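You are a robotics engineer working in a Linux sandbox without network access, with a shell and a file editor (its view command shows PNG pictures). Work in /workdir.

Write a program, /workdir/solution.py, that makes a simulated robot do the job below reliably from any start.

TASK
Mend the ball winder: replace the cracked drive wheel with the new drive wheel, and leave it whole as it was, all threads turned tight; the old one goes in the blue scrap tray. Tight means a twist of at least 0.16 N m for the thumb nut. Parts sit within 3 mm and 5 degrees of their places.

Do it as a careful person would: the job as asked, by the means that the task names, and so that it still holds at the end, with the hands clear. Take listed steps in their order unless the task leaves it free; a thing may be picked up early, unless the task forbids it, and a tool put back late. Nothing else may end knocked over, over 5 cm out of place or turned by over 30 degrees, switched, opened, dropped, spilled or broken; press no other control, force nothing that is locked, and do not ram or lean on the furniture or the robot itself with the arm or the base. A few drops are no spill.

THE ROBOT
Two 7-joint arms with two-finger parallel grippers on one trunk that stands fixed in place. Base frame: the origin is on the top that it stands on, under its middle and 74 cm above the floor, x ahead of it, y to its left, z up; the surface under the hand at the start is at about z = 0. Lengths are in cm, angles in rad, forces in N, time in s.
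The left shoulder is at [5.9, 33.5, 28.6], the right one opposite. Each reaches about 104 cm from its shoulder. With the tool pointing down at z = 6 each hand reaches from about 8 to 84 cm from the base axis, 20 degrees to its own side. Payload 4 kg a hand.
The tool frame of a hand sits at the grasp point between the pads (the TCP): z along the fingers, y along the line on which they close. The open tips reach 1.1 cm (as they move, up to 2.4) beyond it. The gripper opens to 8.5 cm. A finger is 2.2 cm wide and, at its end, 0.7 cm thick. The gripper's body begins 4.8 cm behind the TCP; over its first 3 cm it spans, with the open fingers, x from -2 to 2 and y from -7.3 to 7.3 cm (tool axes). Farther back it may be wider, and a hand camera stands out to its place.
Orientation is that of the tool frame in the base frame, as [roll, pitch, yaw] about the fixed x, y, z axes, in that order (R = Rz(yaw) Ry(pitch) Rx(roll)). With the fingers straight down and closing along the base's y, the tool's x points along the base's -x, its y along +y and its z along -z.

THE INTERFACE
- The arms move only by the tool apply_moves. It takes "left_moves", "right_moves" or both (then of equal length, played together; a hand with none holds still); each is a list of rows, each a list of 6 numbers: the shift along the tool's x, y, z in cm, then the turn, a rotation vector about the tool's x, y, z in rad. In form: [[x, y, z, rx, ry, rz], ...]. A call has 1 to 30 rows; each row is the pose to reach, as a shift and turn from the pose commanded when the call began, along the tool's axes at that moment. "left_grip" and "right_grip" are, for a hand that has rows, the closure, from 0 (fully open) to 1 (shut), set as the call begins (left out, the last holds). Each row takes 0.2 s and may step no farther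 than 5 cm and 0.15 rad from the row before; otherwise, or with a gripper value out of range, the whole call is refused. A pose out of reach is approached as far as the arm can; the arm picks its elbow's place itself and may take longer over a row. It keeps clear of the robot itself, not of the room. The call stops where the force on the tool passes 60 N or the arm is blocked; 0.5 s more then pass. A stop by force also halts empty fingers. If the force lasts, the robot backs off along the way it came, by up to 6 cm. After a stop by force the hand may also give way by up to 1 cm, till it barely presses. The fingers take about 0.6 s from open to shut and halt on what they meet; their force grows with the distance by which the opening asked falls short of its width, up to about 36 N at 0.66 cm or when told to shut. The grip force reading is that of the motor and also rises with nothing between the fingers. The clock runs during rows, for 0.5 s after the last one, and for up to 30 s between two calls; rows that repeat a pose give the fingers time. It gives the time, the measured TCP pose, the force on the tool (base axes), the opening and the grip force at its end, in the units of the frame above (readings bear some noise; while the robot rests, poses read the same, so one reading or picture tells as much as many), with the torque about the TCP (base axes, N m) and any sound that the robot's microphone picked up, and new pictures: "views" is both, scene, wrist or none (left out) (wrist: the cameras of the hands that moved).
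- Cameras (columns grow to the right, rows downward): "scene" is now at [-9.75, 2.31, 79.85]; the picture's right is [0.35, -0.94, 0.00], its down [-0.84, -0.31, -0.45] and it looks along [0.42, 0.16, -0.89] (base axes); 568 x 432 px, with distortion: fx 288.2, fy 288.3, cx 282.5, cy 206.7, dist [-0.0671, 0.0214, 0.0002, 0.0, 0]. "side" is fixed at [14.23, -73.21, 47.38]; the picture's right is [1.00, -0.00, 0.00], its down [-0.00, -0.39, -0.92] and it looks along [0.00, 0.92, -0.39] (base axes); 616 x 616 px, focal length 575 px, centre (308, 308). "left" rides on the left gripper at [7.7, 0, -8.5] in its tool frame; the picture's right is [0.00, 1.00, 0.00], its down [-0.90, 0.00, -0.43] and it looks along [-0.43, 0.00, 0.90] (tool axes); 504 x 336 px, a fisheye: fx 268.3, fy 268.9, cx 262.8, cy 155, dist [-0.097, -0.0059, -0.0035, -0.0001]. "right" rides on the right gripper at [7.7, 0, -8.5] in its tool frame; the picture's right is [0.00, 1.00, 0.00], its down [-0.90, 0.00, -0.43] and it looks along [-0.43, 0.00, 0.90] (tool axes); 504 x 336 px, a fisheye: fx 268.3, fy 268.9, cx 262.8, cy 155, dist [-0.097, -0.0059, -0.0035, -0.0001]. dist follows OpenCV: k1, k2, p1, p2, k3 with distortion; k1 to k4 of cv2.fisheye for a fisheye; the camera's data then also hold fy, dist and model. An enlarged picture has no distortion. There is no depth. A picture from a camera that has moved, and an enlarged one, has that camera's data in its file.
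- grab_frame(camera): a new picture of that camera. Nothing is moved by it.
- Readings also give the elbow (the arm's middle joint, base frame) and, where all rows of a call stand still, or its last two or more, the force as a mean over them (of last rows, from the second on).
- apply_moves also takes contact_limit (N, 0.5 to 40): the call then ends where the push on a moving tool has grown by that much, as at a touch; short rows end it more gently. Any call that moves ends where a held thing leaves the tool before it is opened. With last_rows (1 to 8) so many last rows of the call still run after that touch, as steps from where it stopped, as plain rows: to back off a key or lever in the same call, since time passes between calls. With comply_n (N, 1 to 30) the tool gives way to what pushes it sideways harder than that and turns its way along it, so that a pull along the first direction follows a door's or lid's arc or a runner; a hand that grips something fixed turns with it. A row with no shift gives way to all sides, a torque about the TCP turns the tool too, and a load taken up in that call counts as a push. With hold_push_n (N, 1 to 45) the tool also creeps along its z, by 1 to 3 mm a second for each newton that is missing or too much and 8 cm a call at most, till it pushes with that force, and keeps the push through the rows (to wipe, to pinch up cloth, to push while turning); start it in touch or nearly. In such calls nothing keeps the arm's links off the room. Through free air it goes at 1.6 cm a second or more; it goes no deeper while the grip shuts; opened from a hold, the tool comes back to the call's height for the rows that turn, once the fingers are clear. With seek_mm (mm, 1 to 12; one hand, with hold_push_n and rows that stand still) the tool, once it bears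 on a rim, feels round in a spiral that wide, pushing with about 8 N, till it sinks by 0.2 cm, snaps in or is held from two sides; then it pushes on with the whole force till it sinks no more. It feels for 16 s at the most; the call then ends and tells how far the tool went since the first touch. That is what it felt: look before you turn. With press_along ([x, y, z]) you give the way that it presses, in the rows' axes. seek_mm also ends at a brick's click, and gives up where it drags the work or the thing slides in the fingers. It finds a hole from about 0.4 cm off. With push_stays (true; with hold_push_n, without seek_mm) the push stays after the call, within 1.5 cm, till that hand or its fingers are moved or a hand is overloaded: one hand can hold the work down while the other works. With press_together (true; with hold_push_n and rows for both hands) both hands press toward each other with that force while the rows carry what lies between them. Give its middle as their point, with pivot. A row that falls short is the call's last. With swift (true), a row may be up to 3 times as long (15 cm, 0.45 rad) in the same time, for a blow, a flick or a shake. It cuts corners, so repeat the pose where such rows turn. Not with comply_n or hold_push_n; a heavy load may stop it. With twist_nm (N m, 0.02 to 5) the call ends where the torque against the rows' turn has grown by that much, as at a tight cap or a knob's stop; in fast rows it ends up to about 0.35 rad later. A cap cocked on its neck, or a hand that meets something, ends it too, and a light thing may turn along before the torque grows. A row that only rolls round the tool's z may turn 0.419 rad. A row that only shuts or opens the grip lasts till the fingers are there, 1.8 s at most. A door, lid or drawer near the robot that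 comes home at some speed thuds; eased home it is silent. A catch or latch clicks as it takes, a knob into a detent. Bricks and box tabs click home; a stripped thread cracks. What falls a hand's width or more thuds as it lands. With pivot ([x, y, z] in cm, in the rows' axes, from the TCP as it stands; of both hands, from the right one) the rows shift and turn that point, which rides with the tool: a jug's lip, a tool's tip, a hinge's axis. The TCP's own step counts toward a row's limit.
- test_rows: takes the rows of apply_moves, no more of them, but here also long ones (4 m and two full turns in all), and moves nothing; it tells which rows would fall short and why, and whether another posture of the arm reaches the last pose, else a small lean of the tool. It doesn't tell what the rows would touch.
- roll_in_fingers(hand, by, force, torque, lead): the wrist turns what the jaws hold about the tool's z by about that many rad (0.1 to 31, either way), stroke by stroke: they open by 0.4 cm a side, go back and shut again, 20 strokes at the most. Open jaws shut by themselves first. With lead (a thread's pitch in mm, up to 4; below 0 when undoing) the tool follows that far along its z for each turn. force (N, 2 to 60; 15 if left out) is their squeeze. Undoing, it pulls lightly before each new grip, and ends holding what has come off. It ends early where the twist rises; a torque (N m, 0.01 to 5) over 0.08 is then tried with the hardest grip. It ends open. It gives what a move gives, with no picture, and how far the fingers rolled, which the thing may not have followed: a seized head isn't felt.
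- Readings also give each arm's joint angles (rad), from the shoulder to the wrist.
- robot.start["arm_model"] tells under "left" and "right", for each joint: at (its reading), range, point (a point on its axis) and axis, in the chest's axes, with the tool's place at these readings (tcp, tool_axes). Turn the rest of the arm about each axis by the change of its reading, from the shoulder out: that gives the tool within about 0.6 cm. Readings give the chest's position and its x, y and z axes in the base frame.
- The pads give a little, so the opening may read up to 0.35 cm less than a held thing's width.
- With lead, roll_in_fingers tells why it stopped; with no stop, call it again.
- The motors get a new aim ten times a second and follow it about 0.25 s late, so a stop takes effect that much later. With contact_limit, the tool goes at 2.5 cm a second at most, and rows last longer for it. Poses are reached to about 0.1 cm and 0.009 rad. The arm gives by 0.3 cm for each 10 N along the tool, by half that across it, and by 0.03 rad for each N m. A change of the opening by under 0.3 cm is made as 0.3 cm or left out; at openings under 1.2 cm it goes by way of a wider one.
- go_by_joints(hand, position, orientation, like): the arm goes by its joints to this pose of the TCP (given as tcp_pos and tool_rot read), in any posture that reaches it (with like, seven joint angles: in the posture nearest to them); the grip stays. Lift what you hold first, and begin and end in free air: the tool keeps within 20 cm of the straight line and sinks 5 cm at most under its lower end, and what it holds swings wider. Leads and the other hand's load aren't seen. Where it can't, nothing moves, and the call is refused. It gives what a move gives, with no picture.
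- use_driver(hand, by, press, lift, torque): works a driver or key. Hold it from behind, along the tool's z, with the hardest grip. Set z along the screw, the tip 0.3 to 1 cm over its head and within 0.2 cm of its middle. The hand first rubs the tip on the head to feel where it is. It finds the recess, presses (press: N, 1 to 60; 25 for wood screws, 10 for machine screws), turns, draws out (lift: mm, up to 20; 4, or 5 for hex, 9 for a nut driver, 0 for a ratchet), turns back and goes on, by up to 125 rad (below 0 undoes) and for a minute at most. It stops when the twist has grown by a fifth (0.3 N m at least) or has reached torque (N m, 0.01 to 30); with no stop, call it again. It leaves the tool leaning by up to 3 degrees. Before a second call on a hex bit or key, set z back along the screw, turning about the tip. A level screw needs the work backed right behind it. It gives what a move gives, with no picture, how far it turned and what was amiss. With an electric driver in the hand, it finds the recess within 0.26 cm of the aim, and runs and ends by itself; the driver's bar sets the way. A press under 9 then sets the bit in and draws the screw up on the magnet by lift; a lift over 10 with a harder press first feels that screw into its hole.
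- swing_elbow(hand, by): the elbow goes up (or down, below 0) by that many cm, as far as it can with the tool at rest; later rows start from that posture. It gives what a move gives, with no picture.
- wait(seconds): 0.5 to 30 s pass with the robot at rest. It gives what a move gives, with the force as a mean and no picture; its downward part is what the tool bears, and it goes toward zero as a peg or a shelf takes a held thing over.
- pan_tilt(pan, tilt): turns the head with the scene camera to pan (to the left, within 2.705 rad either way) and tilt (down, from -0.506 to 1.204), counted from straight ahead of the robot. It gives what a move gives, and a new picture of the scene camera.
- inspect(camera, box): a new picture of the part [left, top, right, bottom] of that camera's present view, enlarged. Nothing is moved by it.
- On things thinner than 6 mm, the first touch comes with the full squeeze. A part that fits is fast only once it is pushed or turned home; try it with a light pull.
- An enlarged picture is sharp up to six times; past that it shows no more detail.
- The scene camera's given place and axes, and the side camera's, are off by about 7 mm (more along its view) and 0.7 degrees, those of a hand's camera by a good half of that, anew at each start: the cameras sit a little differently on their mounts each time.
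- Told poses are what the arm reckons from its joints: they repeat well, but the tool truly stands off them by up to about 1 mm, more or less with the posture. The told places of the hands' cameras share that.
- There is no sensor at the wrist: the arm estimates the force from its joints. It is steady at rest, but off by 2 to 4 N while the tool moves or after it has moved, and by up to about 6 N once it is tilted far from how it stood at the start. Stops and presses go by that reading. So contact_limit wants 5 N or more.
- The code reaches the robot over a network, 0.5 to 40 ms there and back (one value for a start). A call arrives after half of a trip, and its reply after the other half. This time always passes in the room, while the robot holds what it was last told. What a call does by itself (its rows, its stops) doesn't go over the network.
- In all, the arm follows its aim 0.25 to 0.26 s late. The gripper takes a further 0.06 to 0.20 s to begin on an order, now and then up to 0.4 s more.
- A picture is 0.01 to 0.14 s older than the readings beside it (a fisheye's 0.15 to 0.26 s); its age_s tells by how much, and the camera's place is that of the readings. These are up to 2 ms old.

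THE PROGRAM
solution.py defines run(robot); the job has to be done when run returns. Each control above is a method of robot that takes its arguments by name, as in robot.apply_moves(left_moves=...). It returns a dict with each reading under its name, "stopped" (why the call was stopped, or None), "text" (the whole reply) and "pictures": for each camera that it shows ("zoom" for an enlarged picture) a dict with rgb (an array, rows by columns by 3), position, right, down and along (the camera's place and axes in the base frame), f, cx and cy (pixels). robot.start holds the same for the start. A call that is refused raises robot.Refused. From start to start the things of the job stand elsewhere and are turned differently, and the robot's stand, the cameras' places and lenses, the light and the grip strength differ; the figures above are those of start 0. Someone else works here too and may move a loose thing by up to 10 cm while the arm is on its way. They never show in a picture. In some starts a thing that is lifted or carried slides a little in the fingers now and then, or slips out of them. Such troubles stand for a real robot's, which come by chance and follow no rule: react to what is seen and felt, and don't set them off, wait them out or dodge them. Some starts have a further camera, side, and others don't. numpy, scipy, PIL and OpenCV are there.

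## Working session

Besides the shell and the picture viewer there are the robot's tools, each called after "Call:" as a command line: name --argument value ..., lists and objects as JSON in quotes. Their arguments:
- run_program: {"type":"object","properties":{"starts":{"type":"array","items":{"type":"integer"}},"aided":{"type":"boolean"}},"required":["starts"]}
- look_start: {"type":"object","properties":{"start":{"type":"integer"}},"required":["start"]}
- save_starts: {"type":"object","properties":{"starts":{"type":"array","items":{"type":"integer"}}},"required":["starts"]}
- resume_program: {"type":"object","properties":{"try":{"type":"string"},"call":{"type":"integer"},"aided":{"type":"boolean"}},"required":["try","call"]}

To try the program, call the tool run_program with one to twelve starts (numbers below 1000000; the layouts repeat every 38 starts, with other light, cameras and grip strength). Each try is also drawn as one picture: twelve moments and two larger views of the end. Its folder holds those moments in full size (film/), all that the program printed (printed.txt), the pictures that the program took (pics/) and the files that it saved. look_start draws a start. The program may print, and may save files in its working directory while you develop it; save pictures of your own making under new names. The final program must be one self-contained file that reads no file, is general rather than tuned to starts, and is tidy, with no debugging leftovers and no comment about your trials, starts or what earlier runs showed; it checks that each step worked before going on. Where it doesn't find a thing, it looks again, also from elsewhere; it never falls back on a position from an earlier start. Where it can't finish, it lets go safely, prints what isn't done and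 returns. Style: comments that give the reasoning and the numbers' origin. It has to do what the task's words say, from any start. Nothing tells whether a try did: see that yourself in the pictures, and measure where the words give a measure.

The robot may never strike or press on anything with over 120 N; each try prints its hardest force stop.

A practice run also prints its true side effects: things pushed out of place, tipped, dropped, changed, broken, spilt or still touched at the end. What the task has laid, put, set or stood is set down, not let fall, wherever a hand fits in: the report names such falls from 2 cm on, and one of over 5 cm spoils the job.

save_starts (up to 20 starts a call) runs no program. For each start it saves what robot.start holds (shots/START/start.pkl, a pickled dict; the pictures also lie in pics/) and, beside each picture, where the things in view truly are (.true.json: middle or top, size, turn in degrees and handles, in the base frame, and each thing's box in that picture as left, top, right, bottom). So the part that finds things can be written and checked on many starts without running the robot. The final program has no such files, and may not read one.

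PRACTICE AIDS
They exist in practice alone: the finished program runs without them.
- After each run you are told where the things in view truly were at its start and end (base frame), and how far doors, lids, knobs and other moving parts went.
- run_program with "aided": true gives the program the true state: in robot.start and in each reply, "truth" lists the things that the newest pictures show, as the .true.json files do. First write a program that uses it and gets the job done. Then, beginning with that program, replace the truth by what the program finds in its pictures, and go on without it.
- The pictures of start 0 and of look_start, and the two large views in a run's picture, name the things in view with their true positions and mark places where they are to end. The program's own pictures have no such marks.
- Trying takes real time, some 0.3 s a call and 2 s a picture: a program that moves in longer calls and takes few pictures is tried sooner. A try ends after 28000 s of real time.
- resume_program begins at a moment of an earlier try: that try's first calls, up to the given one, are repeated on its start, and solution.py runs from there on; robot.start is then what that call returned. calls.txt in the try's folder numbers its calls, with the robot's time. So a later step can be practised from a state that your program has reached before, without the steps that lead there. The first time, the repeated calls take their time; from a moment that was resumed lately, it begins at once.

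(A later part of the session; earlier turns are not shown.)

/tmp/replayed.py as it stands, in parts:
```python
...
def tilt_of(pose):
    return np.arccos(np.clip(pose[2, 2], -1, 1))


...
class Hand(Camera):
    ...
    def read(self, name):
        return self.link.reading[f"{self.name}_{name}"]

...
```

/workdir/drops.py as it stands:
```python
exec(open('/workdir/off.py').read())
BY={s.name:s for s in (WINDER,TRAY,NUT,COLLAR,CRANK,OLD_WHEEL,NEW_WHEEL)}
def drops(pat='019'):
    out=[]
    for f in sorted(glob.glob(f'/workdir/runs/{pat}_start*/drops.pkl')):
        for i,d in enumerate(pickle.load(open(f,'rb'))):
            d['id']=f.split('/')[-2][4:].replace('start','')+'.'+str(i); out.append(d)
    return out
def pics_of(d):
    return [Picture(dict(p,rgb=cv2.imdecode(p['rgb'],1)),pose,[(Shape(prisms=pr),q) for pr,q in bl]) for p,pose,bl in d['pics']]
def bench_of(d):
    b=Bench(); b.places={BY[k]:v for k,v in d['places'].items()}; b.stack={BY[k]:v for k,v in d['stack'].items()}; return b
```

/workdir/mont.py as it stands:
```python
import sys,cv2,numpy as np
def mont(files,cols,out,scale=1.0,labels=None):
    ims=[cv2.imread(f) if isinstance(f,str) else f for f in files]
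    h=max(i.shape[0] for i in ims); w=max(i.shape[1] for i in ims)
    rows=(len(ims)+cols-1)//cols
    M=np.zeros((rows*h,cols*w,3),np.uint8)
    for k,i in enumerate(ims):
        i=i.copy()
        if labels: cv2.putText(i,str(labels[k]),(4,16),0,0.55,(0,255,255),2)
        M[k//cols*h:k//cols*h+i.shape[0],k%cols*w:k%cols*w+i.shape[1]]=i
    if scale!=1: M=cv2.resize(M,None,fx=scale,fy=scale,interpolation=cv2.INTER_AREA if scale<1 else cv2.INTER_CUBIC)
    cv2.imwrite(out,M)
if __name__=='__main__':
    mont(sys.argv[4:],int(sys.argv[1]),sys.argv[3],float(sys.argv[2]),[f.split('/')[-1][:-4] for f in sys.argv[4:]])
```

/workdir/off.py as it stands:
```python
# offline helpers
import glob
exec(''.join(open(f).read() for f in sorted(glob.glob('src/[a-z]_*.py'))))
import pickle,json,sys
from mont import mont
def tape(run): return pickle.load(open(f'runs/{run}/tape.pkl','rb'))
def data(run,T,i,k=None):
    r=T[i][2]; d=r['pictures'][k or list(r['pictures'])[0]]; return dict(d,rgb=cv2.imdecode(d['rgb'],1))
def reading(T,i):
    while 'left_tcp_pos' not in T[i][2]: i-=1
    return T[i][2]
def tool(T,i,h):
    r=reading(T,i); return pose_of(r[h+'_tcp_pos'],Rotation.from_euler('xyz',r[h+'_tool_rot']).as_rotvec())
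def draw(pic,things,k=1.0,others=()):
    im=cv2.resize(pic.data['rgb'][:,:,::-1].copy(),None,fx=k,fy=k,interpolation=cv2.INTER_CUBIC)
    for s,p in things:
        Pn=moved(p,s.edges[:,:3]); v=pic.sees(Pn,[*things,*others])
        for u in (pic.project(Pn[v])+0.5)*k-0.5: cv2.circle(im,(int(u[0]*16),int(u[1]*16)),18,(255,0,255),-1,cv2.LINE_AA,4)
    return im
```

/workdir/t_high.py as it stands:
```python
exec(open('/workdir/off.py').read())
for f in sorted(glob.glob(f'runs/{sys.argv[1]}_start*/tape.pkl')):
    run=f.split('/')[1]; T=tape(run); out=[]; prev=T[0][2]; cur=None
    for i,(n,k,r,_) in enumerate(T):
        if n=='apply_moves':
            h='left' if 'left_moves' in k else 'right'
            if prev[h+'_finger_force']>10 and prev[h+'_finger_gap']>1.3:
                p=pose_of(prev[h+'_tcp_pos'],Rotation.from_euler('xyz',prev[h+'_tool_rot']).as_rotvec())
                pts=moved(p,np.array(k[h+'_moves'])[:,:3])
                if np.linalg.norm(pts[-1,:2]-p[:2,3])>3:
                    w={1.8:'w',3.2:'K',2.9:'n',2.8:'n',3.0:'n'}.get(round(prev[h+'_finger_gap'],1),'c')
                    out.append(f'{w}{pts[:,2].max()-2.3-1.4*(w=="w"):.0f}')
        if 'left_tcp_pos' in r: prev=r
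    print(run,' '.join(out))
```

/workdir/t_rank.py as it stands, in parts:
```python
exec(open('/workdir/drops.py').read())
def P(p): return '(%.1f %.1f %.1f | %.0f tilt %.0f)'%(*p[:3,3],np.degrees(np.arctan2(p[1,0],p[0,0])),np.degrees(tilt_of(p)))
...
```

```bash
cd /workdir && for s in 90 77; do echo == $s; grep -v "match\|hub_turned\|stroke\|seated\|NOTE\|HOLD" runs/021_start$s/log.txt | cut -c1-260 | tail -60; done
```

```text
== 90
[377]    right hand would fall short: row 19, 20, 21, 22, 23, 24 (row 19: joint 1, 3 at its end (1 is at the shoulder); short by 0.9 cm and 0.035 rad; another posture of the arm reaches the last pose)
[378]    right hand would fall short: row 20, 21, 22, 23, 24, 25 (row 20: joint 1, 3 at its end (1 is at the shoulder); short by 2.2 cm and 0.105 rad; another posture of the arm reaches the last pose)
[379]    right hand would fall short: row 19, 20, 21, 22, 23, 24 (row 19: joint 1, 3 at its end (1 is at the shoulder); short by 1.1 cm and 0.052 rad; another posture of the arm reaches the last pose)
[379] TROUBLE: the right hand has no free way
[389] fallen new wheel (1.1, '(16.42 7.90 2.26 | -5.4 tilt 22.4)', 0.16) (1.09, '(16.48 7.96 1.62 | 12.8 tilt 5.0)', 0.19)  true (17.00 9.40 6.3 | 160 57)
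[397] fallen new wheel (1.13, '(16.43 7.72 2.68 | -4.0 tilt 25.2)', 0.28) (1.02, '(17.22 7.77 1.89 | 0.7 tilt 12.9)', 0.25)  true (17.00 9.40 6.3 | 160 57)
[406] fallen new wheel (0.88, '(14.90 9.37 1.08 | -1.6 tilt 13.3)', 0.23) (0.6, '(17.19 7.80 1.57 | 3.4 tilt 25.9)', 0.24)  true (17.00 9.40 6.3 | 160 57)
[416] fallen new wheel (0.34, '(46.54 -4.74 0.84 | -8.7 tilt 11.4)', 0.08) (0.29, '(51.54 -2.57 0.01 | 11.1 tilt 0.0)', 0.06)  true (17.00 9.40 6.3 | 160 57)
[417]    right hand would fall short: row 8, 9, 10, 11 (row 8: joint 1, 3 at its end (1 is at the shoulder); short by 1.0 cm and 0.0 rad; another posture of the arm reaches the last pose)
[418]    right hand would fall short: row 8, 9, 10, 11 (row 8: joint 1, 3 at its end (1 is at the shoulder); short by 0.9 cm and 0.0 rad; another posture of the arm reaches the last pose)
[419]    right hand would fall short: row 10, 11, 12, 13 (row 10: joint 1, 3 at its end (1 is at the shoulder); short by 2.0 cm and 0.0 rad; another posture of the arm reaches the last pose)
[420]    right hand would fall short: row 9, 10, 11, 12 (row 9: joint 1, 3 at its end (1 is at the shoulder); short by 0.9 cm and 0.0 rad; another posture of the arm reaches the last pose)
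[421]    right hand would fall short: row 10, 11, 12, 13 (row 10: joint 1, 3 at its end (1 is at the shoulder); short by 1.0 cm and 0.0 rad; another posture of the arm reaches the last pose)
[421] TROUBLE: the right hand has no free way
[431] fallen new wheel (1.1, '(16.47 7.94 1.94 | -5.8 tilt 19.8)', 0.15) (1.09, '(14.50 8.02 1.60 | -15.6 tilt 12.7)', 0.19)  true (17.00 9.40 6.3 | 160 57)
[439] fallen new wheel (1.04, '(16.78 7.61 2.54 | -2.6 tilt 16.9)', 0.26) (0.99, '(17.06 7.65 1.65 | -10.7 tilt 21.7)', 0.28)  true (17.00 9.40 6.3 | 160 57)
[448] fallen new wheel (0.93, '(14.68 8.41 3.23 | -0.9 tilt 8.5)', 0.23) (0.78, '(13.75 9.73 1.50 | -6.9 tilt 19.2)', 0.2)  true (17.00 9.40 6.3 | 160 57)
[456] fallen new wheel  true (17.00 9.40 6.3 | 160 57)
[464] fallen new wheel (0.08, '(44.65 -7.72 0.92 | 3.4 tilt 18.3)', 0.08) (-0.33, '(41.29 -8.78 0.38 | -3.5 tilt 16.6)', 0.12)  true (17.00 9.40 6.3 | 160 57)
[465]    right hand would fall short: row 8, 9, 10, 11 (row 8: joint 1, 3 at its end (1 is at the shoulder); short by 0.9 cm and 0.017 rad; another posture of the arm reaches the last pose)
[466]    right hand would fall short: row 8, 9, 10, 11 (row 8: joint 1, 3 at its end (1 is at the shoulder); short by 0.8 cm and 0.017 rad; another posture of the arm reaches the last pose)
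[467]    right hand would fall short: row 9, 10, 11, 12 (row 9: joint 1, 3 at its end (1 is at the shoulder); short by 0.8 cm and 0.017 rad; another posture of the arm reaches the last pose)
[468]    right hand would fall short: row 10, 11, 12, 13 (row 10: joint 1, 3 at its end (1 is at the shoulder); short by 0.9 cm and 0.017 rad; another posture of the arm reaches the last pose)
[468] TROUBLE: the right hand has no free way
[478] fallen new wheel (1.14, '(16.93 8.13 2.59 | 3.4 tilt 14.5)', 0.21) (1.09, '(16.83 8.59 3.42 | -14.2 tilt 11.3)', 0.13)  true (17.00 9.40 6.3 | 160 57)
[486] fallen new wheel (1.14, '(17.49 6.80 2.65 | -25.7 tilt 11.0)', 0.31) (1.05, '(16.19 7.59 2.36 | 3.8 tilt 13.8)', 0.22)  true (17.00 9.40 6.3 | 160 57)
[494] fallen new wheel (0.87, '(14.06 -4.12 13.83 | 3.6 tilt 7.7)', 0.26) (0.87, '(16.35 -4.58 13.33 | -8.7 tilt 8.8)', 0.25)  true (17.00 9.40 6.3 | 160 57)
[504] fallen new wheel (0.36, '(46.49 -4.59 0.97 | 8.2 tilt 10.4)', 0.09) (0.32, '(41.35 -8.60 -0.02 | 4.2 tilt 0.0)', 0.07)  true (17.00 9.40 6.3 | 160 57)
[505]    right hand would fall short: row 8, 9, 10, 11 (row 8: joint 1, 3 at its end (1 is at the shoulder); short by 1.1 cm and 0.0 rad; another posture of the arm reaches the last pose)
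[506]    right hand would fall short: row 8, 9, 10, 11 (row 8: joint 1, 3 at its end (1 is at the shoulder); short by 1.1 cm and 0.0 rad; another posture of the arm reaches the last pose)
[507]    right hand would fall short: row 10, 11, 12, 13 (row 10: joint 1, 3 at its end (1 is at the shoulder); short by 2.0 cm and 0.0 rad; another posture of the arm reaches the last pose)
[508]    right hand would fall short: row 9, 10, 11, 12 (row 9: joint 1, 3 at its end (1 is at the shoulder); short by 1.0 cm and 0.0 rad; another posture of the arm reaches the last pose)
[509]    right hand would fall short: row 10, 11, 12, 13 (row 10: joint 1, 3 at its end (1 is at the shoulder); short by 1.2 cm and 0.0 rad; another posture of the arm reaches the last pose)
[509] TROUBLE: the right hand has no free way
[519] fallen new wheel (1.1, '(14.47 8.04 1.64 | -15.3 tilt 9.2)', 0.2) (1.08, '(16.50 7.94 1.94 | -2.1 tilt 11.4)', 0.15)  true (17.00 9.40 6.3 | 160 57)
[527] fallen new wheel (1.02, '(14.57 8.07 2.21 | 5.1 tilt 13.9)', 0.22) (0.99, '(14.93 8.12 2.77 | -17.9 tilt 14.3)', 0.22)  true (17.00 9.40 6.3 | 160 57)
[535] fallen new wheel (1.06, '(17.08 7.78 3.04 | -3.4 tilt 32.2)', 0.25) (1.06, '(16.82 7.64 2.32 | -12.4 tilt 7.7)', 0.26)  true (17.00 9.40 6.3 | 160 57)
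[543] fallen new wheel (1.11, '(16.76 7.57 1.66 | -13.8 tilt 13.4)', 0.29) (1.1, '(14.79 7.92 2.75 | -7.7 tilt 15.1)', 0.26)  true (17.00 9.40 6.3 | 160 57)
[552] fallen new wheel  true (17.00 9.40 6.3 | 160 57)
[560] fallen new wheel (0.43, '(50.86 14.75 1.43 | 3.6 tilt 20.3)', 0.12) (0.41, '(53.27 -1.91 0.02 | -10.7 tilt 0.0)', 0.07)  true (17.00 9.40 6.3 | 160 57)
[561]    right hand would fall short: row 8, 9, 10, 11 (row 8: joint 1, 3 at its end (1 is at the shoulder); short by 1.0 cm and 0.017 rad; another posture of the arm reaches the last pose)
[562]    right hand would fall short: row 8, 9, 10, 11 (row 8: joint 1, 3 at its end (1 is at the shoulder); short by 1.0 cm and 0.017 rad; another posture of the arm reaches the last pose)
[563]    right hand would fall short: row 9, 10, 11, 12 (row 9: joint 1, 3 at its end (1 is at the shoulder); short by 0.9 cm and 0.017 rad; another posture of the arm reaches the last pose)
[564]    right hand would fall short: row 10, 11, 12, 13 (row 10: joint 1, 3 at its end (1 is at the shoulder); short by 1.1 cm and 0.017 rad; another posture of the arm reaches the last pose)
[564] TROUBLE: the right hand has no free way
[564] Traceback (most recent call last):
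  File "solution.py", line 1831, in MAIN
    try: j.mend(); print('DONE')
         ~~~~~~^^
  File "solution.py", line 1668, in mend
    self.attempt(*self.steps[0])
    ~~~~~~~~~~~~^^^^^^^^^^^^^^^^
  File "solution.py", line 1663, in attempt
    raise Impasse("it went wrong six times")
<run_path>.Impasse: it went wrong six times

[567]    right hand would fall short: row 8, 9, 10, 11 (row 8: joint 1, 3 at its end (1 is at the shoulder); short by 1.0 cm and 0.017 rad; another posture of the arm reaches the last pose)
[568]    right hand would fall short: row 8, 9, 10, 11 (row 8: joint 1, 3 at its end (1 is at the shoulder); short by 1.0 cm and 0.017 rad; another posture of the arm reaches the last pose)
[569]    right hand would fall short: row 9, 10, 11, 12 (row 9: joint 1, 3 at its end (1 is at the shoulder); short by 0.9 cm and 0.017 rad; another posture of the arm reaches the last pose)
[570]    right hand would fall short: row 10, 11, 12, 13 (row 10: joint 1, 3 at its end (1 is at the shoulder); short by 1.1 cm and 0.017 rad; another posture of the arm reaches the last pose)
== 77
[236] on (15.02 -1.92 5.11 | -48.2 tilt 0.3) [0.9, 1.2, 1.5]
[237]    apply_moves stopped: stopped in row 5 (left hand): it sank and bears again, or is held from two sides; the commanded pose is now the measured one
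[237] sought (15.00 -1.88 2.81 | -48.1 tilt 0.2) [1.3, 1.6, -0.6]
[241] ===== put_on crank
[242] CHOSE left crank lean 0.0 0.0 twist -0.8 -1.09 slack 22.9 11.7 (15.00 -1.91 4.20 | -137.9 tilt 0.0)
[254] gap 3.2
[258] DROP crank (12.71 -5.63 29.53 | -131.5 tilt 0.3) 4.4 from axle
[259] TROUBLE: dropped crank
[269] fallen crank (1.01, '(23.78 -3.06 2.18 | 18.5 tilt 84.2)', 0.56) (0.82, '(8.66 1.61 2.01 | -113.1 tilt 104.2)', 0.15)  true (5.06 1.17 1.5 | -76 90)
[278] fallen crank (0.9, '(24.65 -0.69 3.82 | 155.3 tilt 1.4)', 0.21) (0.88, '(21.99 -1.44 6.72 | 128.8 tilt 7.6)', 0.21)  true (5.06 1.17 1.5 | -76 90)
[286] fallen crank  true (5.06 1.17 1.5 | -76 90)
[295] fallen crank (0.93, '(19.26 1.92 3.89 | 147.9 tilt 7.8)', 0.26) (0.89, '(23.07 3.01 13.91 | 159.4 tilt 12.9)', 0.33)  true (5.06 1.17 1.5 | -76 90)
[304] fallen crank (0.93, '(12.77 -6.06 3.91 | 73.6 tilt 99.3)', 0.34) (0.81, '(10.34 -3.12 4.18 | 45.4 tilt 4.4)', 0.23)  true (5.06 1.17 1.5 | -76 90)
[312] fallen crank (1.38, '(40.64 -9.78 1.88 | 17.6 tilt 90.0)', 0.27) (1.34, '(40.45 -4.16 1.83 | -172.7 tilt 90.0)', 0.27)  true (5.06 1.17 1.5 | -76 90)
[321] fallen crank (1.2, '(40.04 -7.78 1.87 | 20.2 tilt 90.0)', 0.28) (1.18, '(42.35 -7.52 0.39 | -71.2 tilt 13.2)', 0.23)  true (5.06 1.17 1.5 | -76 90)
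[331] fallen crank (1.23, '(39.61 -6.08 1.62 | -162.5 tilt 90.0)', 0.36) (1.15, '(42.72 -8.63 1.91 | 154.3 tilt 79.4)', 0.49)  true (5.06 1.17 1.5 | -76 90)
[339] fallen crank (1.1, '(40.46 12.31 1.75 | 100.6 tilt 90.0)', 0.23) (0.88, '(29.00 7.82 3.47 | -172.0 tilt 87.5)', 0.29)  true (5.06 1.17 1.5 | -76 90)
[348] fallen crank (0.96, '(39.34 17.16 1.71 | 179.7 tilt 90.0)', 0.39) (0.77, '(43.25 9.01 2.54 | 94.4 tilt 90.0)', 0.09)  true (5.06 1.17 1.5 | -76 90)
[357] fallen crank (0.86, '(32.25 6.27 13.25 | -164.2 tilt 10.1)', 0.34) (0.81, '(29.00 7.25 12.20 | 140.0 tilt 4.0)', 0.31)  true (5.06 1.17 1.5 | -76 90)
[365] fallen crank (0.75, '(10.76 18.79 4.40 | 85.2 tilt 91.6)', 0.27) (0.7, '(12.58 28.66 2.49 | -141.6 tilt 84.2)', 0.17)  true (5.06 1.17 1.5 | -76 90)
[376] fallen crank (0.86, '(15.07 18.45 4.20 | 81.0 tilt 84.0)', 0.28) (0.79, '(15.27 22.13 3.60 | -7.3 tilt 86.3)', 0.29)  true (5.06 1.17 1.5 | -76 90)
[385] fallen crank (0.93, '(16.97 26.10 3.40 | -68.4 tilt 14.0)', 0.25) (0.82, '(13.54 28.15 2.13 | -49.8 tilt 100.7)', 0.32)  true (5.06 1.17 1.5 | -76 90)
[397] fallen crank (0.73, '(-8.13 -27.51 0.27 | 169.3 tilt 8.4)', 0.0) (0.6, '(-4.68 -34.20 35.00 | 0.0 tilt 0.0)', 0.0)  true (5.06 1.17 1.5 | -76 90)
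[405] fallen crank (1.25, '(-7.11 -36.57 2.86 | -89.9 tilt 90.0)', 0.62) (1.17, '(-10.11 -33.76 1.93 | -90.1 tilt 90.0)', 0.49)  true (5.06 1.17 1.5 | -76 90)
[406]    right hand would fall short: row 16, 17, 18, 19, 20 (row 16: the arm would meet the robot's body; short by 1.7 cm and 0.087 rad; another posture of the arm reaches the last pose)
[407]    right hand would fall short: row 9, 15, 16, 17, 18, 19, 20, 21, 22, 23, 24, 25, 26, 27, 28 (row 9: the arm would meet the robot's body; short by 1.7 cm and 0.122 rad; another posture of the arm reaches the last pose)
[408]    right hand would fall short: row 17, 18, 19, 20, 21, 22 (row 17: joint 6, 7 at its end (1 is at the shoulder); short by 1.1 cm and 0.052 rad; another posture of the arm reaches the last pose)
[409]    right hand would fall short: row 19, 20, 21 (row 19: the arm would meet the robot's body; short by 0.6 cm and 0.035 rad; another posture of the arm reaches the last pose)
[410]    right hand would fall short: row 13, 14, 15, 16, 17 (row 13: the arm would meet the robot's body; short by 2.7 cm and 0.122 rad; another posture of the arm reaches the last pose)
[411]    right hand would fall short: row 18, 19, 20, 21, 22, 23, 24 (row 18: joint 6, 7 at its end (1 is at the shoulder); short by 1.7 cm and 0.105 rad; another posture of the arm reaches the last pose)
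[420] fallen crank (0.77, '(42.08 -24.26 1.68 | -110.3 tilt 90.0)', 0.1) (0.72, '(21.05 -5.81 2.66 | -170.3 tilt 24.5)', 0.16)  true (5.06 1.17 1.5 | -76 90)
[429] fallen crank (0.82, '(45.61 -20.67 1.66 | 2.5 tilt 90.0)', 0.23) (0.76, '(45.45 -26.08 1.83 | -15.3 tilt 90.0)', 0.2)  true (5.06 1.17 1.5 | -76 90)
[437] fallen crank (1.11, '(19.69 -2.03 5.04 | 38.8 tilt 15.7)', 0.41) (0.99, '(20.81 -3.16 9.42 | 105.6 tilt 103.2)', 0.57)  true (5.06 1.17 1.5 | -76 90)
[450] fallen crank (0.92, '(55.37 44.06 1.75 | -130.7 tilt 90.0)', 0.24) (0.91, '(53.89 48.80 2.87 | 146.5 tilt 90.0)', 0.21)  true (5.06 1.17 1.5 | -76 90)
[460] fallen crank (1.18, '(54.62 52.90 1.41 | -88.3 tilt 9.9)', 0.29) (1.16, '(57.23 49.47 0.18 | 141.8 tilt 8.1)', 0.29)  true (5.06 1.17 1.5 | -76 90)
[471] fallen crank (1.22, '(46.35 -38.42 0.26 | -53.8 tilt 10.8)', 0.35) (1.11, '(47.11 -39.63 4.30 | -125.5 tilt 90.0)', 0.34)  true (5.06 1.17 1.5 | -76 90)
[480] fallen crank (1.09, '(19.10 -1.61 5.44 | -4.0 tilt 73.0)', 0.57) (0.87, '(18.97 -2.83 2.74 | 30.4 tilt 73.4)', 0.44)  true (5.06 1.17 1.5 | -76 90)
[489] fallen crank (1.23, '(44.01 -44.30 2.29 | 8.4 tilt 24.8)', 0.41) (1.21, '(46.99 -39.74 4.05 | -115.3 tilt 90.0)', 0.4)  true (5.06 1.17 1.5 | -76 90)
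[497] fallen crank (1.2, '(45.29 -39.81 0.70 | -12.4 tilt 10.3)', 0.38) (1.15, '(51.35 -42.26 1.70 | -143.6 tilt 90.0)', 0.32)  true (5.06 1.17 1.5 | -76 90)
[505] fallen crank (1.18, '(50.65 -40.48 1.48 | 169.2 tilt 26.0)', 0.36) (1.17, '(46.21 -39.68 0.02 | -55.2 tilt 0.0)', 0.34)  true (5.06 1.17 1.5 | -76 90)
[520] fallen crank (1.09, '(57.86 49.37 -0.02 | 161.2 tilt 0.0)', 0.25) (1.07, '(53.41 46.82 1.79 | -88.6 tilt 90.0)', 0.28)  true (5.06 1.17 1.5 | -76 90)
[532] fallen crank (1.12, '(52.30 49.08 0.59 | -14.8 tilt 8.0)', 0.3) (1.11, '(53.65 47.82 0.03 | 13.6 tilt 0.0)', 0.25)  true (5.06 1.17 1.5 | -76 90)
[549] fallen crank (1.0, '(51.31 54.18 1.75 | -0.3 tilt 90.0)', 0.2) (0.98, '(52.37 54.67 2.20 | -93.4 tilt 90.0)', 0.18)  true (5.06 1.17 1.5 | -76 90)
[573] Traceback (most recent call last):
  File "solution.py", line 1831, in MAIN
    try: j.mend(); print('DONE')
         ~~~~~~^^
  File "solution.py", line 1668, in mend
    self.attempt(*self.steps[0])
    ~~~~~~~~~~~~^^^^^^^^^^^^^^^^
  File "solution.py", line 1658, in attempt
    self.find(thing)
    ~~~~~~~~~^^^^^^^
  File "solution.py", line 1559, in find
    self.shift(part, place)
    ~~~~~~~~~~^^^^^^^^^^^^^
  File "solution.py", line 1542, in shift
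    raise Impasse(f"the {part.name} lies where I can't grip it")
<run_path>.Impasse: the crank lies where I can't grip it
```

```bash
cd /workdir && grep -v "match\|hub_turned\|stroke\|seated\|NOTE\|HOLD" runs/021_start90/log.txt | cut -c1-260 | sed -n '/DROP new/,/\[379\] TROUBLE/p'; python3 - <<'E'
exec(open('/workdir/off.py').read())
T=tape('021_start90')
for i in range(340,400):
    n,k,r,_=T[i]
    if 'left_tcp_pos' in r and n!='wait': print(i,n,r['left_tcp_pos'],r['right_tcp_pos'],r['right_tool_rot'],r['right_joint angles'], r.get('stopped'))
E
```

```text
[219] DROP new wheel (16.85 8.89 10.00 | -21.1 tilt 0.3) 2.7 from axle
[220] TROUBLE: dropped new wheel
[230] fallen new wheel (1.11, '(16.87 8.61 2.52 | -4.4 tilt 26.4)', 0.2) (1.1, '(16.80 8.30 1.86 | -2.5 tilt 16.8)', 0.16)  true (17.00 9.40 6.3 | 160 57)
[238] fallen new wheel (1.19, '(17.47 7.03 3.05 | -1.3 tilt 17.2)', 0.32) (1.08, '(17.30 7.03 3.12 | -6.7 tilt 15.6)', 0.24)  true (17.00 9.40 6.3 | 160 57)
[246] fallen new wheel (0.36, '(52.67 -1.99 0.01 | -2.8 tilt 0.0)', 0.07) (0.22, '(50.66 17.28 1.43 | -2.9 tilt 21.5)', 0.0)  true (17.00 9.40 6.3 | 160 57)
[257] fallen new wheel (1.19, '(17.55 9.91 4.10 | -9.7 tilt 9.2)', 0.2) (1.0, '(17.14 10.71 2.64 | -14.3 tilt 15.3)', 0.18)  true (17.00 9.40 6.3 | 160 57)
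[265] fallen new wheel (1.0, '(16.67 7.73 1.57 | -5.8 tilt 9.6)', 0.26) (0.79, '(19.37 8.25 2.75 | 5.4 tilt 24.4)', 0.22)  true (17.00 9.40 6.3 | 160 57)
[274] fallen new wheel (0.4, '(-1.32 32.05 35.00 | 0.0 tilt 0.0)', 0.0) (0.4, '(-0.93 34.43 35.00 | 0.0 tilt 0.0)', 0.0)  true (17.00 9.40 6.3 | 160 57)
[280]    apply_moves stopped: stopped in row 16 (left hand): the arm was blocked (arm near the robot's body); the commanded pose is now the measured one
[281]    left hand would fall short: row 14, 15, 16, 17, 18, 19, 20, 21, 22, 23, 24, 25, 26, 27, 28, 29, 30 (row 14: joint 6, 7 at its end (1 is at the shoulder); short by 1.1 cm and 0.122 rad; another posture of the arm reaches the last pose)
[290] fallen new wheel (0.6, '(-11.93 -1.25 80.00 | 0.0 tilt 0.0)', 0.0) (0.6, '(-11.93 1.12 80.00 | 0.0 tilt 0.0)', 0.0)  true (17.00 9.40 6.3 | 160 57)
[298] fallen new wheel (1.67, '(4.38 -19.97 0.55 | -15.7 tilt 2.4)', 0.64) (0.6, '(-8.45 -4.07 80.00 | 0.0 tilt 0.0)', 0.0)  true (17.00 9.40 6.3 | 160 57)
[306] fallen new wheel  true (17.00 9.40 6.3 | 160 57)
[314] fallen new wheel (0.53, '(36.16 -0.79 1.23 | 5.0 tilt 6.5)', 0.09) (0.34, '(37.30 -24.49 0.42 | 0.4 tilt 8.5)', 0.07)  true (17.00 9.40 6.3 | 160 57)
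[324] fallen new wheel  true (17.00 9.40 6.3 | 160 57)
[334] fallen new wheel  true (17.00 9.40 6.3 | 160 57)
[344] fallen new wheel (1.15, '(-21.01 -28.07 1.15 | 7.3 tilt 13.6)', 0.38) (0.75, '(-25.62 -29.59 0.02 | -3.7 tilt 0.0)', 0.22)  true (17.00 9.40 6.3 | 160 57)
[357] fallen new wheel (0.78, '(-4.32 -42.04 0.84 | 5.5 tilt 18.5)', 0.46) (0.64, '(-4.21 -42.10 0.64 | 4.4 tilt 17.6)', 0.44)  true (17.00 9.40 6.3 | 160 57)
[366] fallen new wheel (1.04, '(-4.63 -43.65 0.96 | 4.2 tilt 12.5)', 0.37) (0.12, '(-3.90 -44.07 0.34 | 3.5 tilt 18.9)', 0.38)  true (17.00 9.40 6.3 | 160 57)
[376] fallen new wheel (0.91, '(17.01 7.78 2.15 | 4.7 tilt 26.7)', 0.28) (0.89, '(15.37 8.04 1.63 | -1.2 tilt 4.9)', 0.2)  true (17.00 9.40 6.3 | 160 57)
[377]    right hand would fall short: row 19, 20, 21, 22, 23, 24 (row 19: joint 1, 3 at its end (1 is at the shoulder); short by 0.9 cm and 0.035 rad; another posture of the arm reaches the last pose)
[378]    right hand would fall short: row 20, 21, 22, 23, 24, 25 (row 20: joint 1, 3 at its end (1 is at the shoulder); short by 2.2 cm and 0.105 rad; another posture of the arm reaches the last pose)
[379]    right hand would fall short: row 19, 20, 21, 22, 23, 24 (row 19: joint 1, 3 at its end (1 is at the shoulder); short by 1.1 cm and 0.052 rad; another posture of the arm reaches the last pose)
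[379] TROUBLE: the right hand has no free way
341 apply_moves [-12.02, -28.54, 26.8] [37.46, -39.01, 37.56] [3.138, -0.002, -0.187] [-1.21, 0.08, -1.089, 1.6, 0.075, 1.503, -0.072] None
342 apply_moves [-12.02, -28.52, 12.8] [37.46, -39.02, 37.56] [3.138, -0.002, -0.187] [-1.21, 0.08, -1.089, 1.6, 0.075, 1.503, -0.072] None
346 apply_moves [15.07, 1.38, 31.16] [37.46, -39.01, 37.56] [3.138, -0.002, -0.187] [-1.21, 0.08, -1.089, 1.6, 0.075, 1.503, -0.072] None
347 apply_moves [24.69, 59.01, 37.67] [37.45, -39.01, 37.56] [3.138, -0.002, -0.187] [-1.21, 0.08, -1.089, 1.6, 0.073, 1.501, -0.07] None
350 apply_moves [24.73, 58.96, 37.64] [7.0, -48.24, 30.71] [3.141, 0.19, -2.07] [-1.934, -0.237, -0.197, 2.072, -0.108, 1.484, -0.307] None
351 apply_moves [24.72, 58.97, 37.64] [-11.01, -42.1, 12.81] [3.14, 0.3, -3.141] [-2.505, 0.274, 0.37, 2.33, -0.23, 0.862, -0.089] None
355 apply_moves [24.73, 58.97, 37.64] [-10.96, -41.96, 16.85] [3.142, 0.004, 1.045] [-2.002, -0.096, 0.623, 2.459, 0.077, 0.759, -2.672] None
359 apply_moves [24.73, 58.97, 37.64] [-11.01, -43.03, 28.8] [3.142, 0.004, 2.358] [-1.573, -0.391, 0.695, 2.145, 0.251, 1.311, -1.763] None
360 apply_moves [24.71, 58.97, 37.64] [-10.93, -44.01, 16.76] [-3.141, 0.005, -2.616] [-0.871, -0.503, 1.283, 2.442, 0.599, 0.951, -0.88] None
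364 apply_moves [24.72, 58.97, 37.65] [-17.98, -43.98, 8.87] [3.142, 0.3, 2.616] [-0.593, -0.709, 2.086, 2.248, 0.534, 0.775, -1.36] None
369 apply_moves [24.73, 58.97, 37.64] [1.75, -20.92, 38.71] [-3.135, 0.159, 1.574] [-1.74, 0.361, 2.995, 1.885, -0.054, 1.773, 0.033] None
370 apply_moves [24.72, 58.97, 37.64] [14.91, 6.52, 8.69] [3.138, 0.005, 0.527] [-2.182, -0.585, 2.672, 1.965, 0.401, 0.689, -1.15] None
374 apply_moves [24.72, 58.97, 37.64] [14.96, 6.53, 8.75] [3.136, 0.002, 2.615] [-2.496, -0.77, 2.138, 1.984, 0.866, 0.887, 0.487] None
380 apply_moves [24.73, 58.97, 37.64] [15.0, 6.51, 8.77] [3.135, 0.002, 2.614] [-2.498, -0.77, 2.136, 1.984, 0.866, 0.887, 0.489] None
381 apply_moves [24.73, 58.97, 37.64] [15.04, 6.53, 16.06] [3.135, 0.002, 2.614] [-2.59, -0.661, 1.99, 1.901, 0.709, 1.052, 0.609] None
383 apply_moves [24.72, 58.97, 37.64] [15.77, 6.47, 15.94] [-3.136, -0.003, 2.623] [-2.608, -0.677, 1.986, 1.888, 0.707, 1.066, 0.641] None
387 apply_moves [24.73, 58.97, 37.64] [15.73, 6.42, 16.02] [-3.138, -0.002, 0.52] [-2.288, -0.452, 2.567, 1.888, 0.311, 0.887, -1.059] None
391 apply_moves [24.72, 58.97, 37.64] [16.49, 7.89, 11.25] [3.14, -0.002, 0.524] [-2.236, -0.565, 2.625, 1.89, 0.387, 0.785, -1.112] None
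395 apply_moves [24.73, 58.97, 37.64] [16.45, 7.87, 11.27] [-3.142, -0.004, 2.617] [-2.55, -0.778, 2.059, 1.902, 0.829, 0.993, 0.559] None
399 apply_moves [24.73, 58.97, 37.64] [14.42, 8.1, 10.55] [3.142, -0.002, 2.622] [-2.494, -0.784, 2.077, 1.916, 0.841, 0.97, 0.506] None
```

```bash
cd /workdir && python3 t_high.py 021; python3 t_high.py 020; python3 t_high.py 018; grep -h "CHOSE" runs/021_start77/log.txt; ls shots | head -50; cat lay.py | head -30
```

```text
021_start76 n10 c10 K10 w10 w11 K11 K11 K11 c11 n10 n11
021_start77 n10 c15 K10 w11 w6 w18 K30 K30
021_start79 n10 c10 K10 w16 w16 w8 w10 w10 w10 w10 w10 w10 w6 w7 w8 w11 K4 K11 c8 c11 n11
021_start81 n10 c10 K10 w16 w11 K10 w4 K10 K3 K4 K11 c9 c11 n11 n11
021_start83 c13 c13 K13 w16 w16 w16 K12 c16 n12
021_start85 n10 n18 n18 n3 c10 K10 w16 w16 w11 K11 c10 c7 c11 n10 n11 n3 n8 n8 n11
021_start87 n10 c11 K10 w16 w16 w11 w12 w12 w12 w11 K11 c8 c11 n9 n3 n3 n5 n4 n11
021_start90 n11 c10 K11 w16 w16 w10
021_start91 n10 n10 n3 n3 c10 K10 c4 w4 w16 w18 K22 K22 c10 c11 n11
021_start92 n10 n9 n8 n8 n7 n7 c10 K9 w5 w16
021_start94 n10 c10 c7 K17 w16 w7 w6 w11 K16 c11 n9 n10 n11
021_start95 n19
020_start14 n10 c10 K11 w16 w16
020_start15 n10 c10 K10 K10 w7 w7 w16
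020_start16 n10 c10 K10 K9
020_start17 n10 c10 c9 K10 w10 w11 K4 w4 K11 c11 n9 n11
020_start18 n10 c11 c10
020_start19 n19 n19
020_start40 n10 c10 c9 c4 K10 w11 w6 w11 K5 K11 c10 c7 c14 n11
020_start43 n10 c10 K10 w30 w30
018_start10 n13 c21 K15 w16 w9 w11 K16 c11 n12
018_start11 n10 c10 K10 w16 w16 w11 K11 c8 c11 n11
018_start12 n10 c10 K10 w16 w16 w11 K11 c11 n11
018_start13 n10 c10 K11 w10 w11 K11 c11 n11
018_start14 n10 c10 K13 w20
018_start2 n10 c10
018_start4 n10 c10 K10
018_start7 n17 n17 c13 K11 w16 w16 w16 K11 c12 n11
018_start8 n10 c10 K10 w11 w11 K11 c11
018_start9 
[26] CHOSE left thumb nut lean 0.0 0.0 twist 2.03 -1.8 slack 13.3 22.8 (28.50 -9.50 0.00 | 15.0 tilt 0.0)
[31] CHOSE left thumb nut lean 0.0 0.0 twist -1.09 1.08 slack 12.3 22.8 (28.50 -9.50 0.00 | 0.0 tilt 0.0)
[97] CHOSE right collar lean 0.15 0.15 twist -0.04 -0.93 slack 17.5 11.5 (23.00 -3.50 0.00 | 150.0 tilt 0.0)
[102] CHOSE right collar lean 0.0 0.0 twist -0.56 1.83 slack 8.5 21.3 (6.00 13.50 0.00 | 15.0 tilt 0.0)
[143] CHOSE left crank lean 0.0 0.0 twist -1.09 0.87 slack 11.7 23.1 (2.00 -15.50 0.00 | -45.0 tilt 0.0)
[173] CHOSE right cracked wheel lean 0.33 0.33 twist -1.81 -2.04 slack 3.8 11.2 (17.09 32.16 0.40 | -134.8 tilt 0.0)
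[208] CHOSE left new wheel lean 0.0 0.0 twist -0.3 -1.09 slack 17.6 11.7 (15.02 -1.86 2.80 | -48.0 tilt 0.0)
[213] CHOSE left new wheel lean 0.0 0.0 twist -0.66 -1.09 slack 18.4 11.7 (15.02 -1.86 2.80 | -48.0 tilt 0.0)
[242] CHOSE left crank lean 0.0 0.0 twist -0.8 -1.09 slack 22.9 11.7 (15.00 -1.91 4.20 | -137.9 tilt 0.0)
0
1
10
11
12
13
14
15
16
17
18
19
2
3
4
5
6
7
8
9
import json,glob,pickle,sys,os,numpy as np
def layout(s):
    T={}
    for f in glob.glob(f'shots/{s}/pics/*.true.json'):
        for t in json.load(open(f))['things']:
            if 'wool' in t['name']: T.setdefault('wool',set()).add(tuple(t['centre'][:2]))
            else: T[t['name']]=t
    return T
if __name__=='__main__':
  for s in range(20):
    T=layout(s); c=lambda n:(T[n].get('centre',T[n].get('top'))[:2] if n in T else None)
    d=lambda p:'L%.0f R%.0f'%(np.hypot(p[0]-6,p[1]-33),np.hypot(p[0]-6,p[1]+33)) if p else ''
    print(s,'axle',c('thumb nut'),T['ball winder base']['yaw'],d(c('thumb nut')),'| new',c('drive wheel'),d(c('drive wheel')),'| tray',c('blue scrap tray'),d(c('blue scrap tray')),'| leaf',c('leaflet'))
```

```bash
cd /workdir && cat > /tmp/v1.py <<'E'
exec(open('/workdir/drops.py').read())
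D={d['id']:d for d in drops('021')}
ims=[]
for k,d in D.items():
    if k.startswith('90.') and d['n'] in (298,238) or k.startswith('92.') and d['part']!='thumb nut' and d['radius']<10 or k.startswith('95.') and d['radius']<10 or k=='77.0':
        pass
    else: continue
    print(k,d['part'],d['n'],d['radius'],[(round(float(m),2),round(s,2),p[:3,3].round(1),round(np.degrees(tilt_of(p)))) for m,s,p in d['result'][:1]],d['truth'] and (d['truth'].get('centre'),d['truth'].get('tilt')))
    for pic in pics_of(d):
        im=draw(pic,[(BY[d['part']],d['result'][0][2])] if d['result'] else []); im=cv2.resize(im,(400,400)); cv2.putText(im,k,(5,20),0,0.7,(0,0,255),2); ims.append(im)
print(len(ims))
while len(ims)%4: ims.append(ims[0]*0)
cv2.imwrite('v/a.png',np.vstack([np.hstack(ims[i:i+4]) for i in range(0,min(len(ims),16),4)]))
E
python3 /tmp/v1.py; python3 t_rank.py 021 | grep -E "^(92|95)"
```

```text
77.0 collar 130 16 [(2.03, 0.45, array([ 5.8, 13.3,  0.1]), 0)] ([5.8, 13.4, 0.5], 0)
90.1 new wheel 238 3.22 [(1.19, 0.32, array([17.5,  7. ,  3. ]), 17)] ([17.0, 9.4, 6.3], 57)
90.13 new wheel 298 16 [(1.67, 0.64, array([  4.4, -20. ,   0.5]), 2)] ([17.0, 9.4, 6.3], 57)
92.7 crank 260 4.495 [(0.88, 0.26, array([43.5,  2.9,  1.9]), 90)] ([38.7, 6.9, 1.5], 90)
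92.8 crank 268 4.495 [(0.99, 0.36, array([26.5, 26.9,  1.7]), 8)] ([38.7, 6.9, 1.5], 90)
92.9 crank 276 4.495 [(0.77, 0.49, array([29.8,  6.3,  2.6]), 105)] ([38.7, 6.9, 1.5], 90)
92.10 crank 288 4.495 [(0.97, 0.31, array([33.5, 31.7,  5. ]), 97)] ([38.7, 6.9, 1.5], 90)
92.12 crank 307 4.495 [(0.91, 0.17, array([47.1, 29.2,  2.3]), 90)] ([38.7, 6.9, 1.5], 90)
92.14 crank 326 4.495 [(1.15, 0.29, array([52.5, 38.1, -0. ]), 0)] ([38.7, 6.9, 1.5], 90)
92.15 crank 334 4.495 [(1.25, 0.35, array([48.2, 22.3,  2.8]), 76)] ([38.7, 6.9, 1.5], 90)
92.17 crank 350 4.495 [(1.12, 0.48, array([31.7, 31.8, 12. ]), 85)] ([38.7, 6.9, 1.5], 90)
92.19 crank 364 4.495 [] ([38.7, 6.9, 1.5], 90)
92.20 crank 372 4.495 [(0.6, 0.0, array([ 8.5, 28.5, 36.1]), 21)] ([38.7, 6.9, 1.5], 90)
92.22 crank 388 4.495 [(0.93, 0.35, array([ 32.9, -16.8,   1.7]), 90)] ([38.7, 6.9, 1.5], 90)
92.23 crank 396 4.495 [(0.86, 0.29, array([  8.5, -13.8,   1.6]), 90)] ([38.7, 6.9, 1.5], 90)
92.25 crank 415 4.495 [(1.15, 0.44, array([45.5,  2. ,  1.7]), 90)] ([38.7, 6.9, 1.5], 90)
92.26 crank 424 4.495 [(1.03, 0.27, array([ 51.5, -15.2,  -0. ]), 0)] ([38.7, 6.9, 1.5], 90)
92.27 crank 432 4.495 [(0.91, 0.27, array([30.9, 20.6,  5. ]), 30)] ([38.7, 6.9, 1.5], 90)
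92.28 crank 444 4.495 [(1.28, 0.35, array([ 54.2, -17.3,   1.1]), 8)] ([38.7, 6.9, 1.5], 90)
92.29 crank 452 4.495 [(1.23, 0.36, array([ 52.4, -20.9,   0. ]), 0)] ([38.7, 6.9, 1.5], 90)
92.30 crank 460 4.495 [(1.15, 0.34, array([ 49.1, -14.9,   0.8]), 21)] ([38.7, 6.9, 1.5], 90)
92.31 crank 469 4.495 [(1.26, 0.34, array([ 54.6, -19.4,   0.8]), 17)] ([38.7, 6.9, 1.5], 90)
92.32 crank 477 4.495 [(1.26, 0.39, array([ 51.8, -13.7,   1.5]), 15)] ([38.7, 6.9, 1.5], 90)
92.33 crank 491 4.495 [(0.93, 0.34, array([25.7, 28.8,  1.7]), 8)] ([38.7, 6.9, 1.5], 90)
92.34 crank 500 4.495 [(1.39, 0.46, array([42.6,  6.7,  1.9]), 99)] ([38.7, 6.9, 1.5], 90)
92.35 crank 512 4.495 [(1.68, 0.56, array([42. ,  7.1,  1.8]), 90)] ([38.7, 6.9, 1.5], 90)
92.36 crank 523 4.495 [(1.83, 0.71, array([42.3,  6.7,  2.1]), 90)] ([38.7, 6.9, 1.5], 90)
92.38 crank 562 4.495 [(2.15, 0.83, array([37.3,  1.3,  0.1]), 0)] ([35.2, -0.3, 2.4], 0)
92.40 cracked wheel 602 3.22 [(2.2, 0.75, array([18.7, 32.8,  0.8]), 12)] ([18.3, 32.7, 2.3], 12)
95.1 thumb nut 98 1.7 [(1.09, 0.55, array([15.1,  4.6,  4.9]), 73)] ([7.7, 5.5, 1.4], 90)
95.2 thumb nut 108 1.7 [(1.99, 0.83, array([7.7, 4.8, 1.4]), 90)] ([7.7, 5.5, 1.4], 90)
60
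92.1 thumb nut (20.6 19.5 1.4 | 4 tilt 180) 192 122 [('right', 0.0, 2.9, 0.73, 94)] 0.5
92.3 thumb nut (23.0 9.0 1.4 | -134 tilt 90) 30 40 [('right', 1.0, 2.9, 0.3, 33)] 0.2
92.5 thumb nut (31.0 7.2 0.1 | 0 tilt 0) 216 301 [('right', 0.0, 2.9, 0.0, 0)] 0.6
92.7 crank (43.5 2.9 1.9 | -52 tilt 90) 30 43 [('left', 0.0, 1.96, 0.55, 21)] 0.2
92.8 crank (26.5 26.9 1.7 | 112 tilt 8) 162 0 [] 0.5
92.9 crank (29.8 6.3 2.6 | 17 tilt 105) 30 34 [('left', 0.0, 1.96, 0.55, 36)] 0.2
92.10 crank (33.5 31.7 5.0 | -75 tilt 97) 30 0 [] 0.2
92.12 crank (47.1 29.2 2.3 | 72 tilt 90) 30 25 [('left', 0.0, 1.96, 0.55, 21)] 0.2
92.14 crank (52.5 38.1 -0.0 | -106 tilt 0) 162 161 [('left', 0.0, 3.2, 0.0, 0)] 0.5
92.15 crank (48.2 22.3 2.8 | 70 tilt 76) 30 24 [('left', 0.0, 1.96, 0.55, 8)] 0.2
92.17 crank (31.7 31.8 12.0 | -73 tilt 85) 30 34 [('left', 0.0, 1.96, 0.55, 17)] 0.2
92.20 crank (8.5 28.5 36.1 | 96 tilt 21) 162 100 [('left', 3.5, 3.2, 0.36, 0)] 0.5
92.22 crank (32.9 -16.8 1.7 | -90 tilt 90) 30 48 [('left', 1.0, 1.96, 0.3, 33)] 0.2
92.23 crank (8.5 -13.8 1.6 | -4 tilt 90) 30 19 [('left', 3.0, 1.96, 0.0, 46)] 0.2
92.25 crank (45.5 2.0 1.7 | -11 tilt 90) 30 58 [('right', 0.0, 1.96, 0.55, 21)] 0.2
92.26 crank (51.5 -15.2 -0.0 | -102 tilt 0) 162 244 [('right', 0.0, 3.2, 0.0, 0)] 0.5
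92.27 crank (30.9 20.6 5.0 | 60 tilt 30) 162 226 [('right', 0.0, 3.2, 0.53, 0)] 0.5
92.28 crank (54.2 -17.3 1.1 | 173 tilt 8) 162 254 [('right', 0.0, 3.2, 0.14, 0)] 0.5
92.29 crank (52.4 -20.9 0.0 | 71 tilt 0) 162 240 [('right', 0.0, 3.2, 0.0, 0)] 0.5
92.30 crank (49.1 -14.9 0.8 | -5 tilt 21) 162 226 [('right', 0.0, 3.2, 0.36, 0)] 0.5
92.31 crank (54.6 -19.4 0.8 | 111 tilt 17) 162 240 [('right', 0.0, 3.2, 0.3, 0)] 0.5
92.32 crank (51.8 -13.7 1.5 | -56 tilt 15) 162 190 [('left', 0.0, 3.2, 0.27, 0)] 0.5
92.33 crank (25.7 28.8 1.7 | 114 tilt 8) 162 1 [('right', 11.0, 1.96, 0.55, 8)] 0.5
92.34 crank (42.6 6.7 1.9 | 137 tilt 99) 30 44 [('right', 0.0, 1.96, 0.55, 30)] 0.2
92.35 crank (42.0 7.1 1.8 | 136 tilt 90) 30 42 [('left', 0.0, 1.96, 0.55, 21)] 0.2
92.36 crank (42.3 6.7 2.1 | 135 tilt 90) 30 44 [('right', 0.0, 1.96, 0.55, 21)] 0.2
92.38 crank (37.3 1.3 0.1 | -141 tilt 0) 162 275 [('right', 0.0, 3.2, 0.0, 0)] 0.5
92.40 cracked wheel (18.7 32.8 0.8 | -6 tilt 12) 36 0 [] 0.2
95.1 thumb nut (15.1 4.6 4.9 | -13 tilt 73) 30 0 [] 0.2
95.2 thumb nut (7.7 4.8 1.4 | 178 tilt 90) 30 2 [('right', 10.0, 1.4, 0.3, 90)] 0.2
```

```bash
cd /workdir && cat > /tmp/v1.py <<'E'
exec(open('/workdir/drops.py').read())
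D={d['id']:d for d in drops('021')}
ims=[]
for k in sys.argv[1:]:
    d=D[k]
    for pic in pics_of(d):
        im=draw(pic,[(BY[d['part']],d['result'][0][2])] if d['result'] else []); im=cv2.resize(im,(350,350)); cv2.putText(im,k,(5,20),0,0.7,(0,0,255),2); ims.append(im)
while len(ims)%4: ims.append(ims[0]*0)
cv2.imwrite('v/a.png',np.vstack([np.hstack(ims[i:i+4]) for i in range(0,min(len(ims),16),4)]))
E
python3 /tmp/v1.py 90.1 90.13 92.6 92.35 92.40 95.2; grep -v "match\|hub_turned\|stroke\|seated\|NOTE\|HOLD" runs/021_start95/log.txt | cut -c1-200 | sed -n '/DROP/,/Traceback/p'
```

```text
[78] DROP thumb nut (14.01 2.16 19.04 | -6.5 tilt 0.3) 2.9 from axle
[79] TROUBLE: dropped thumb nut
[89] fallen thumb nut (1.66, '(16.13 6.40 2.68 | 43.4 tilt 68.5)', 0.44) (1.62, '(7.63 4.84 1.36 | -92.5 tilt 90.0)', 0.43)  true (7.70 5.50 1.4 | -3 90)
[98] fallen thumb nut (1.09, '(15.11 4.59 4.93 | -33.3 tilt 72.9)', 0.55) (1.03, '(16.34 6.20 3.01 | 46.9 tilt 84.7)', 0.42)  true (7.70 5.50 1.4 | -3 90)
[108] fallen thumb nut (1.99, '(7.66 4.81 1.36 | -91.8 tilt 90.0)', 0.83) (1.58, '(7.75 6.73 1.41 | 88.3 tilt 90.0)', 0.56)  true (7.70 5.50 1.4 | -3 90)
[108] Traceback (most recent call last):
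```

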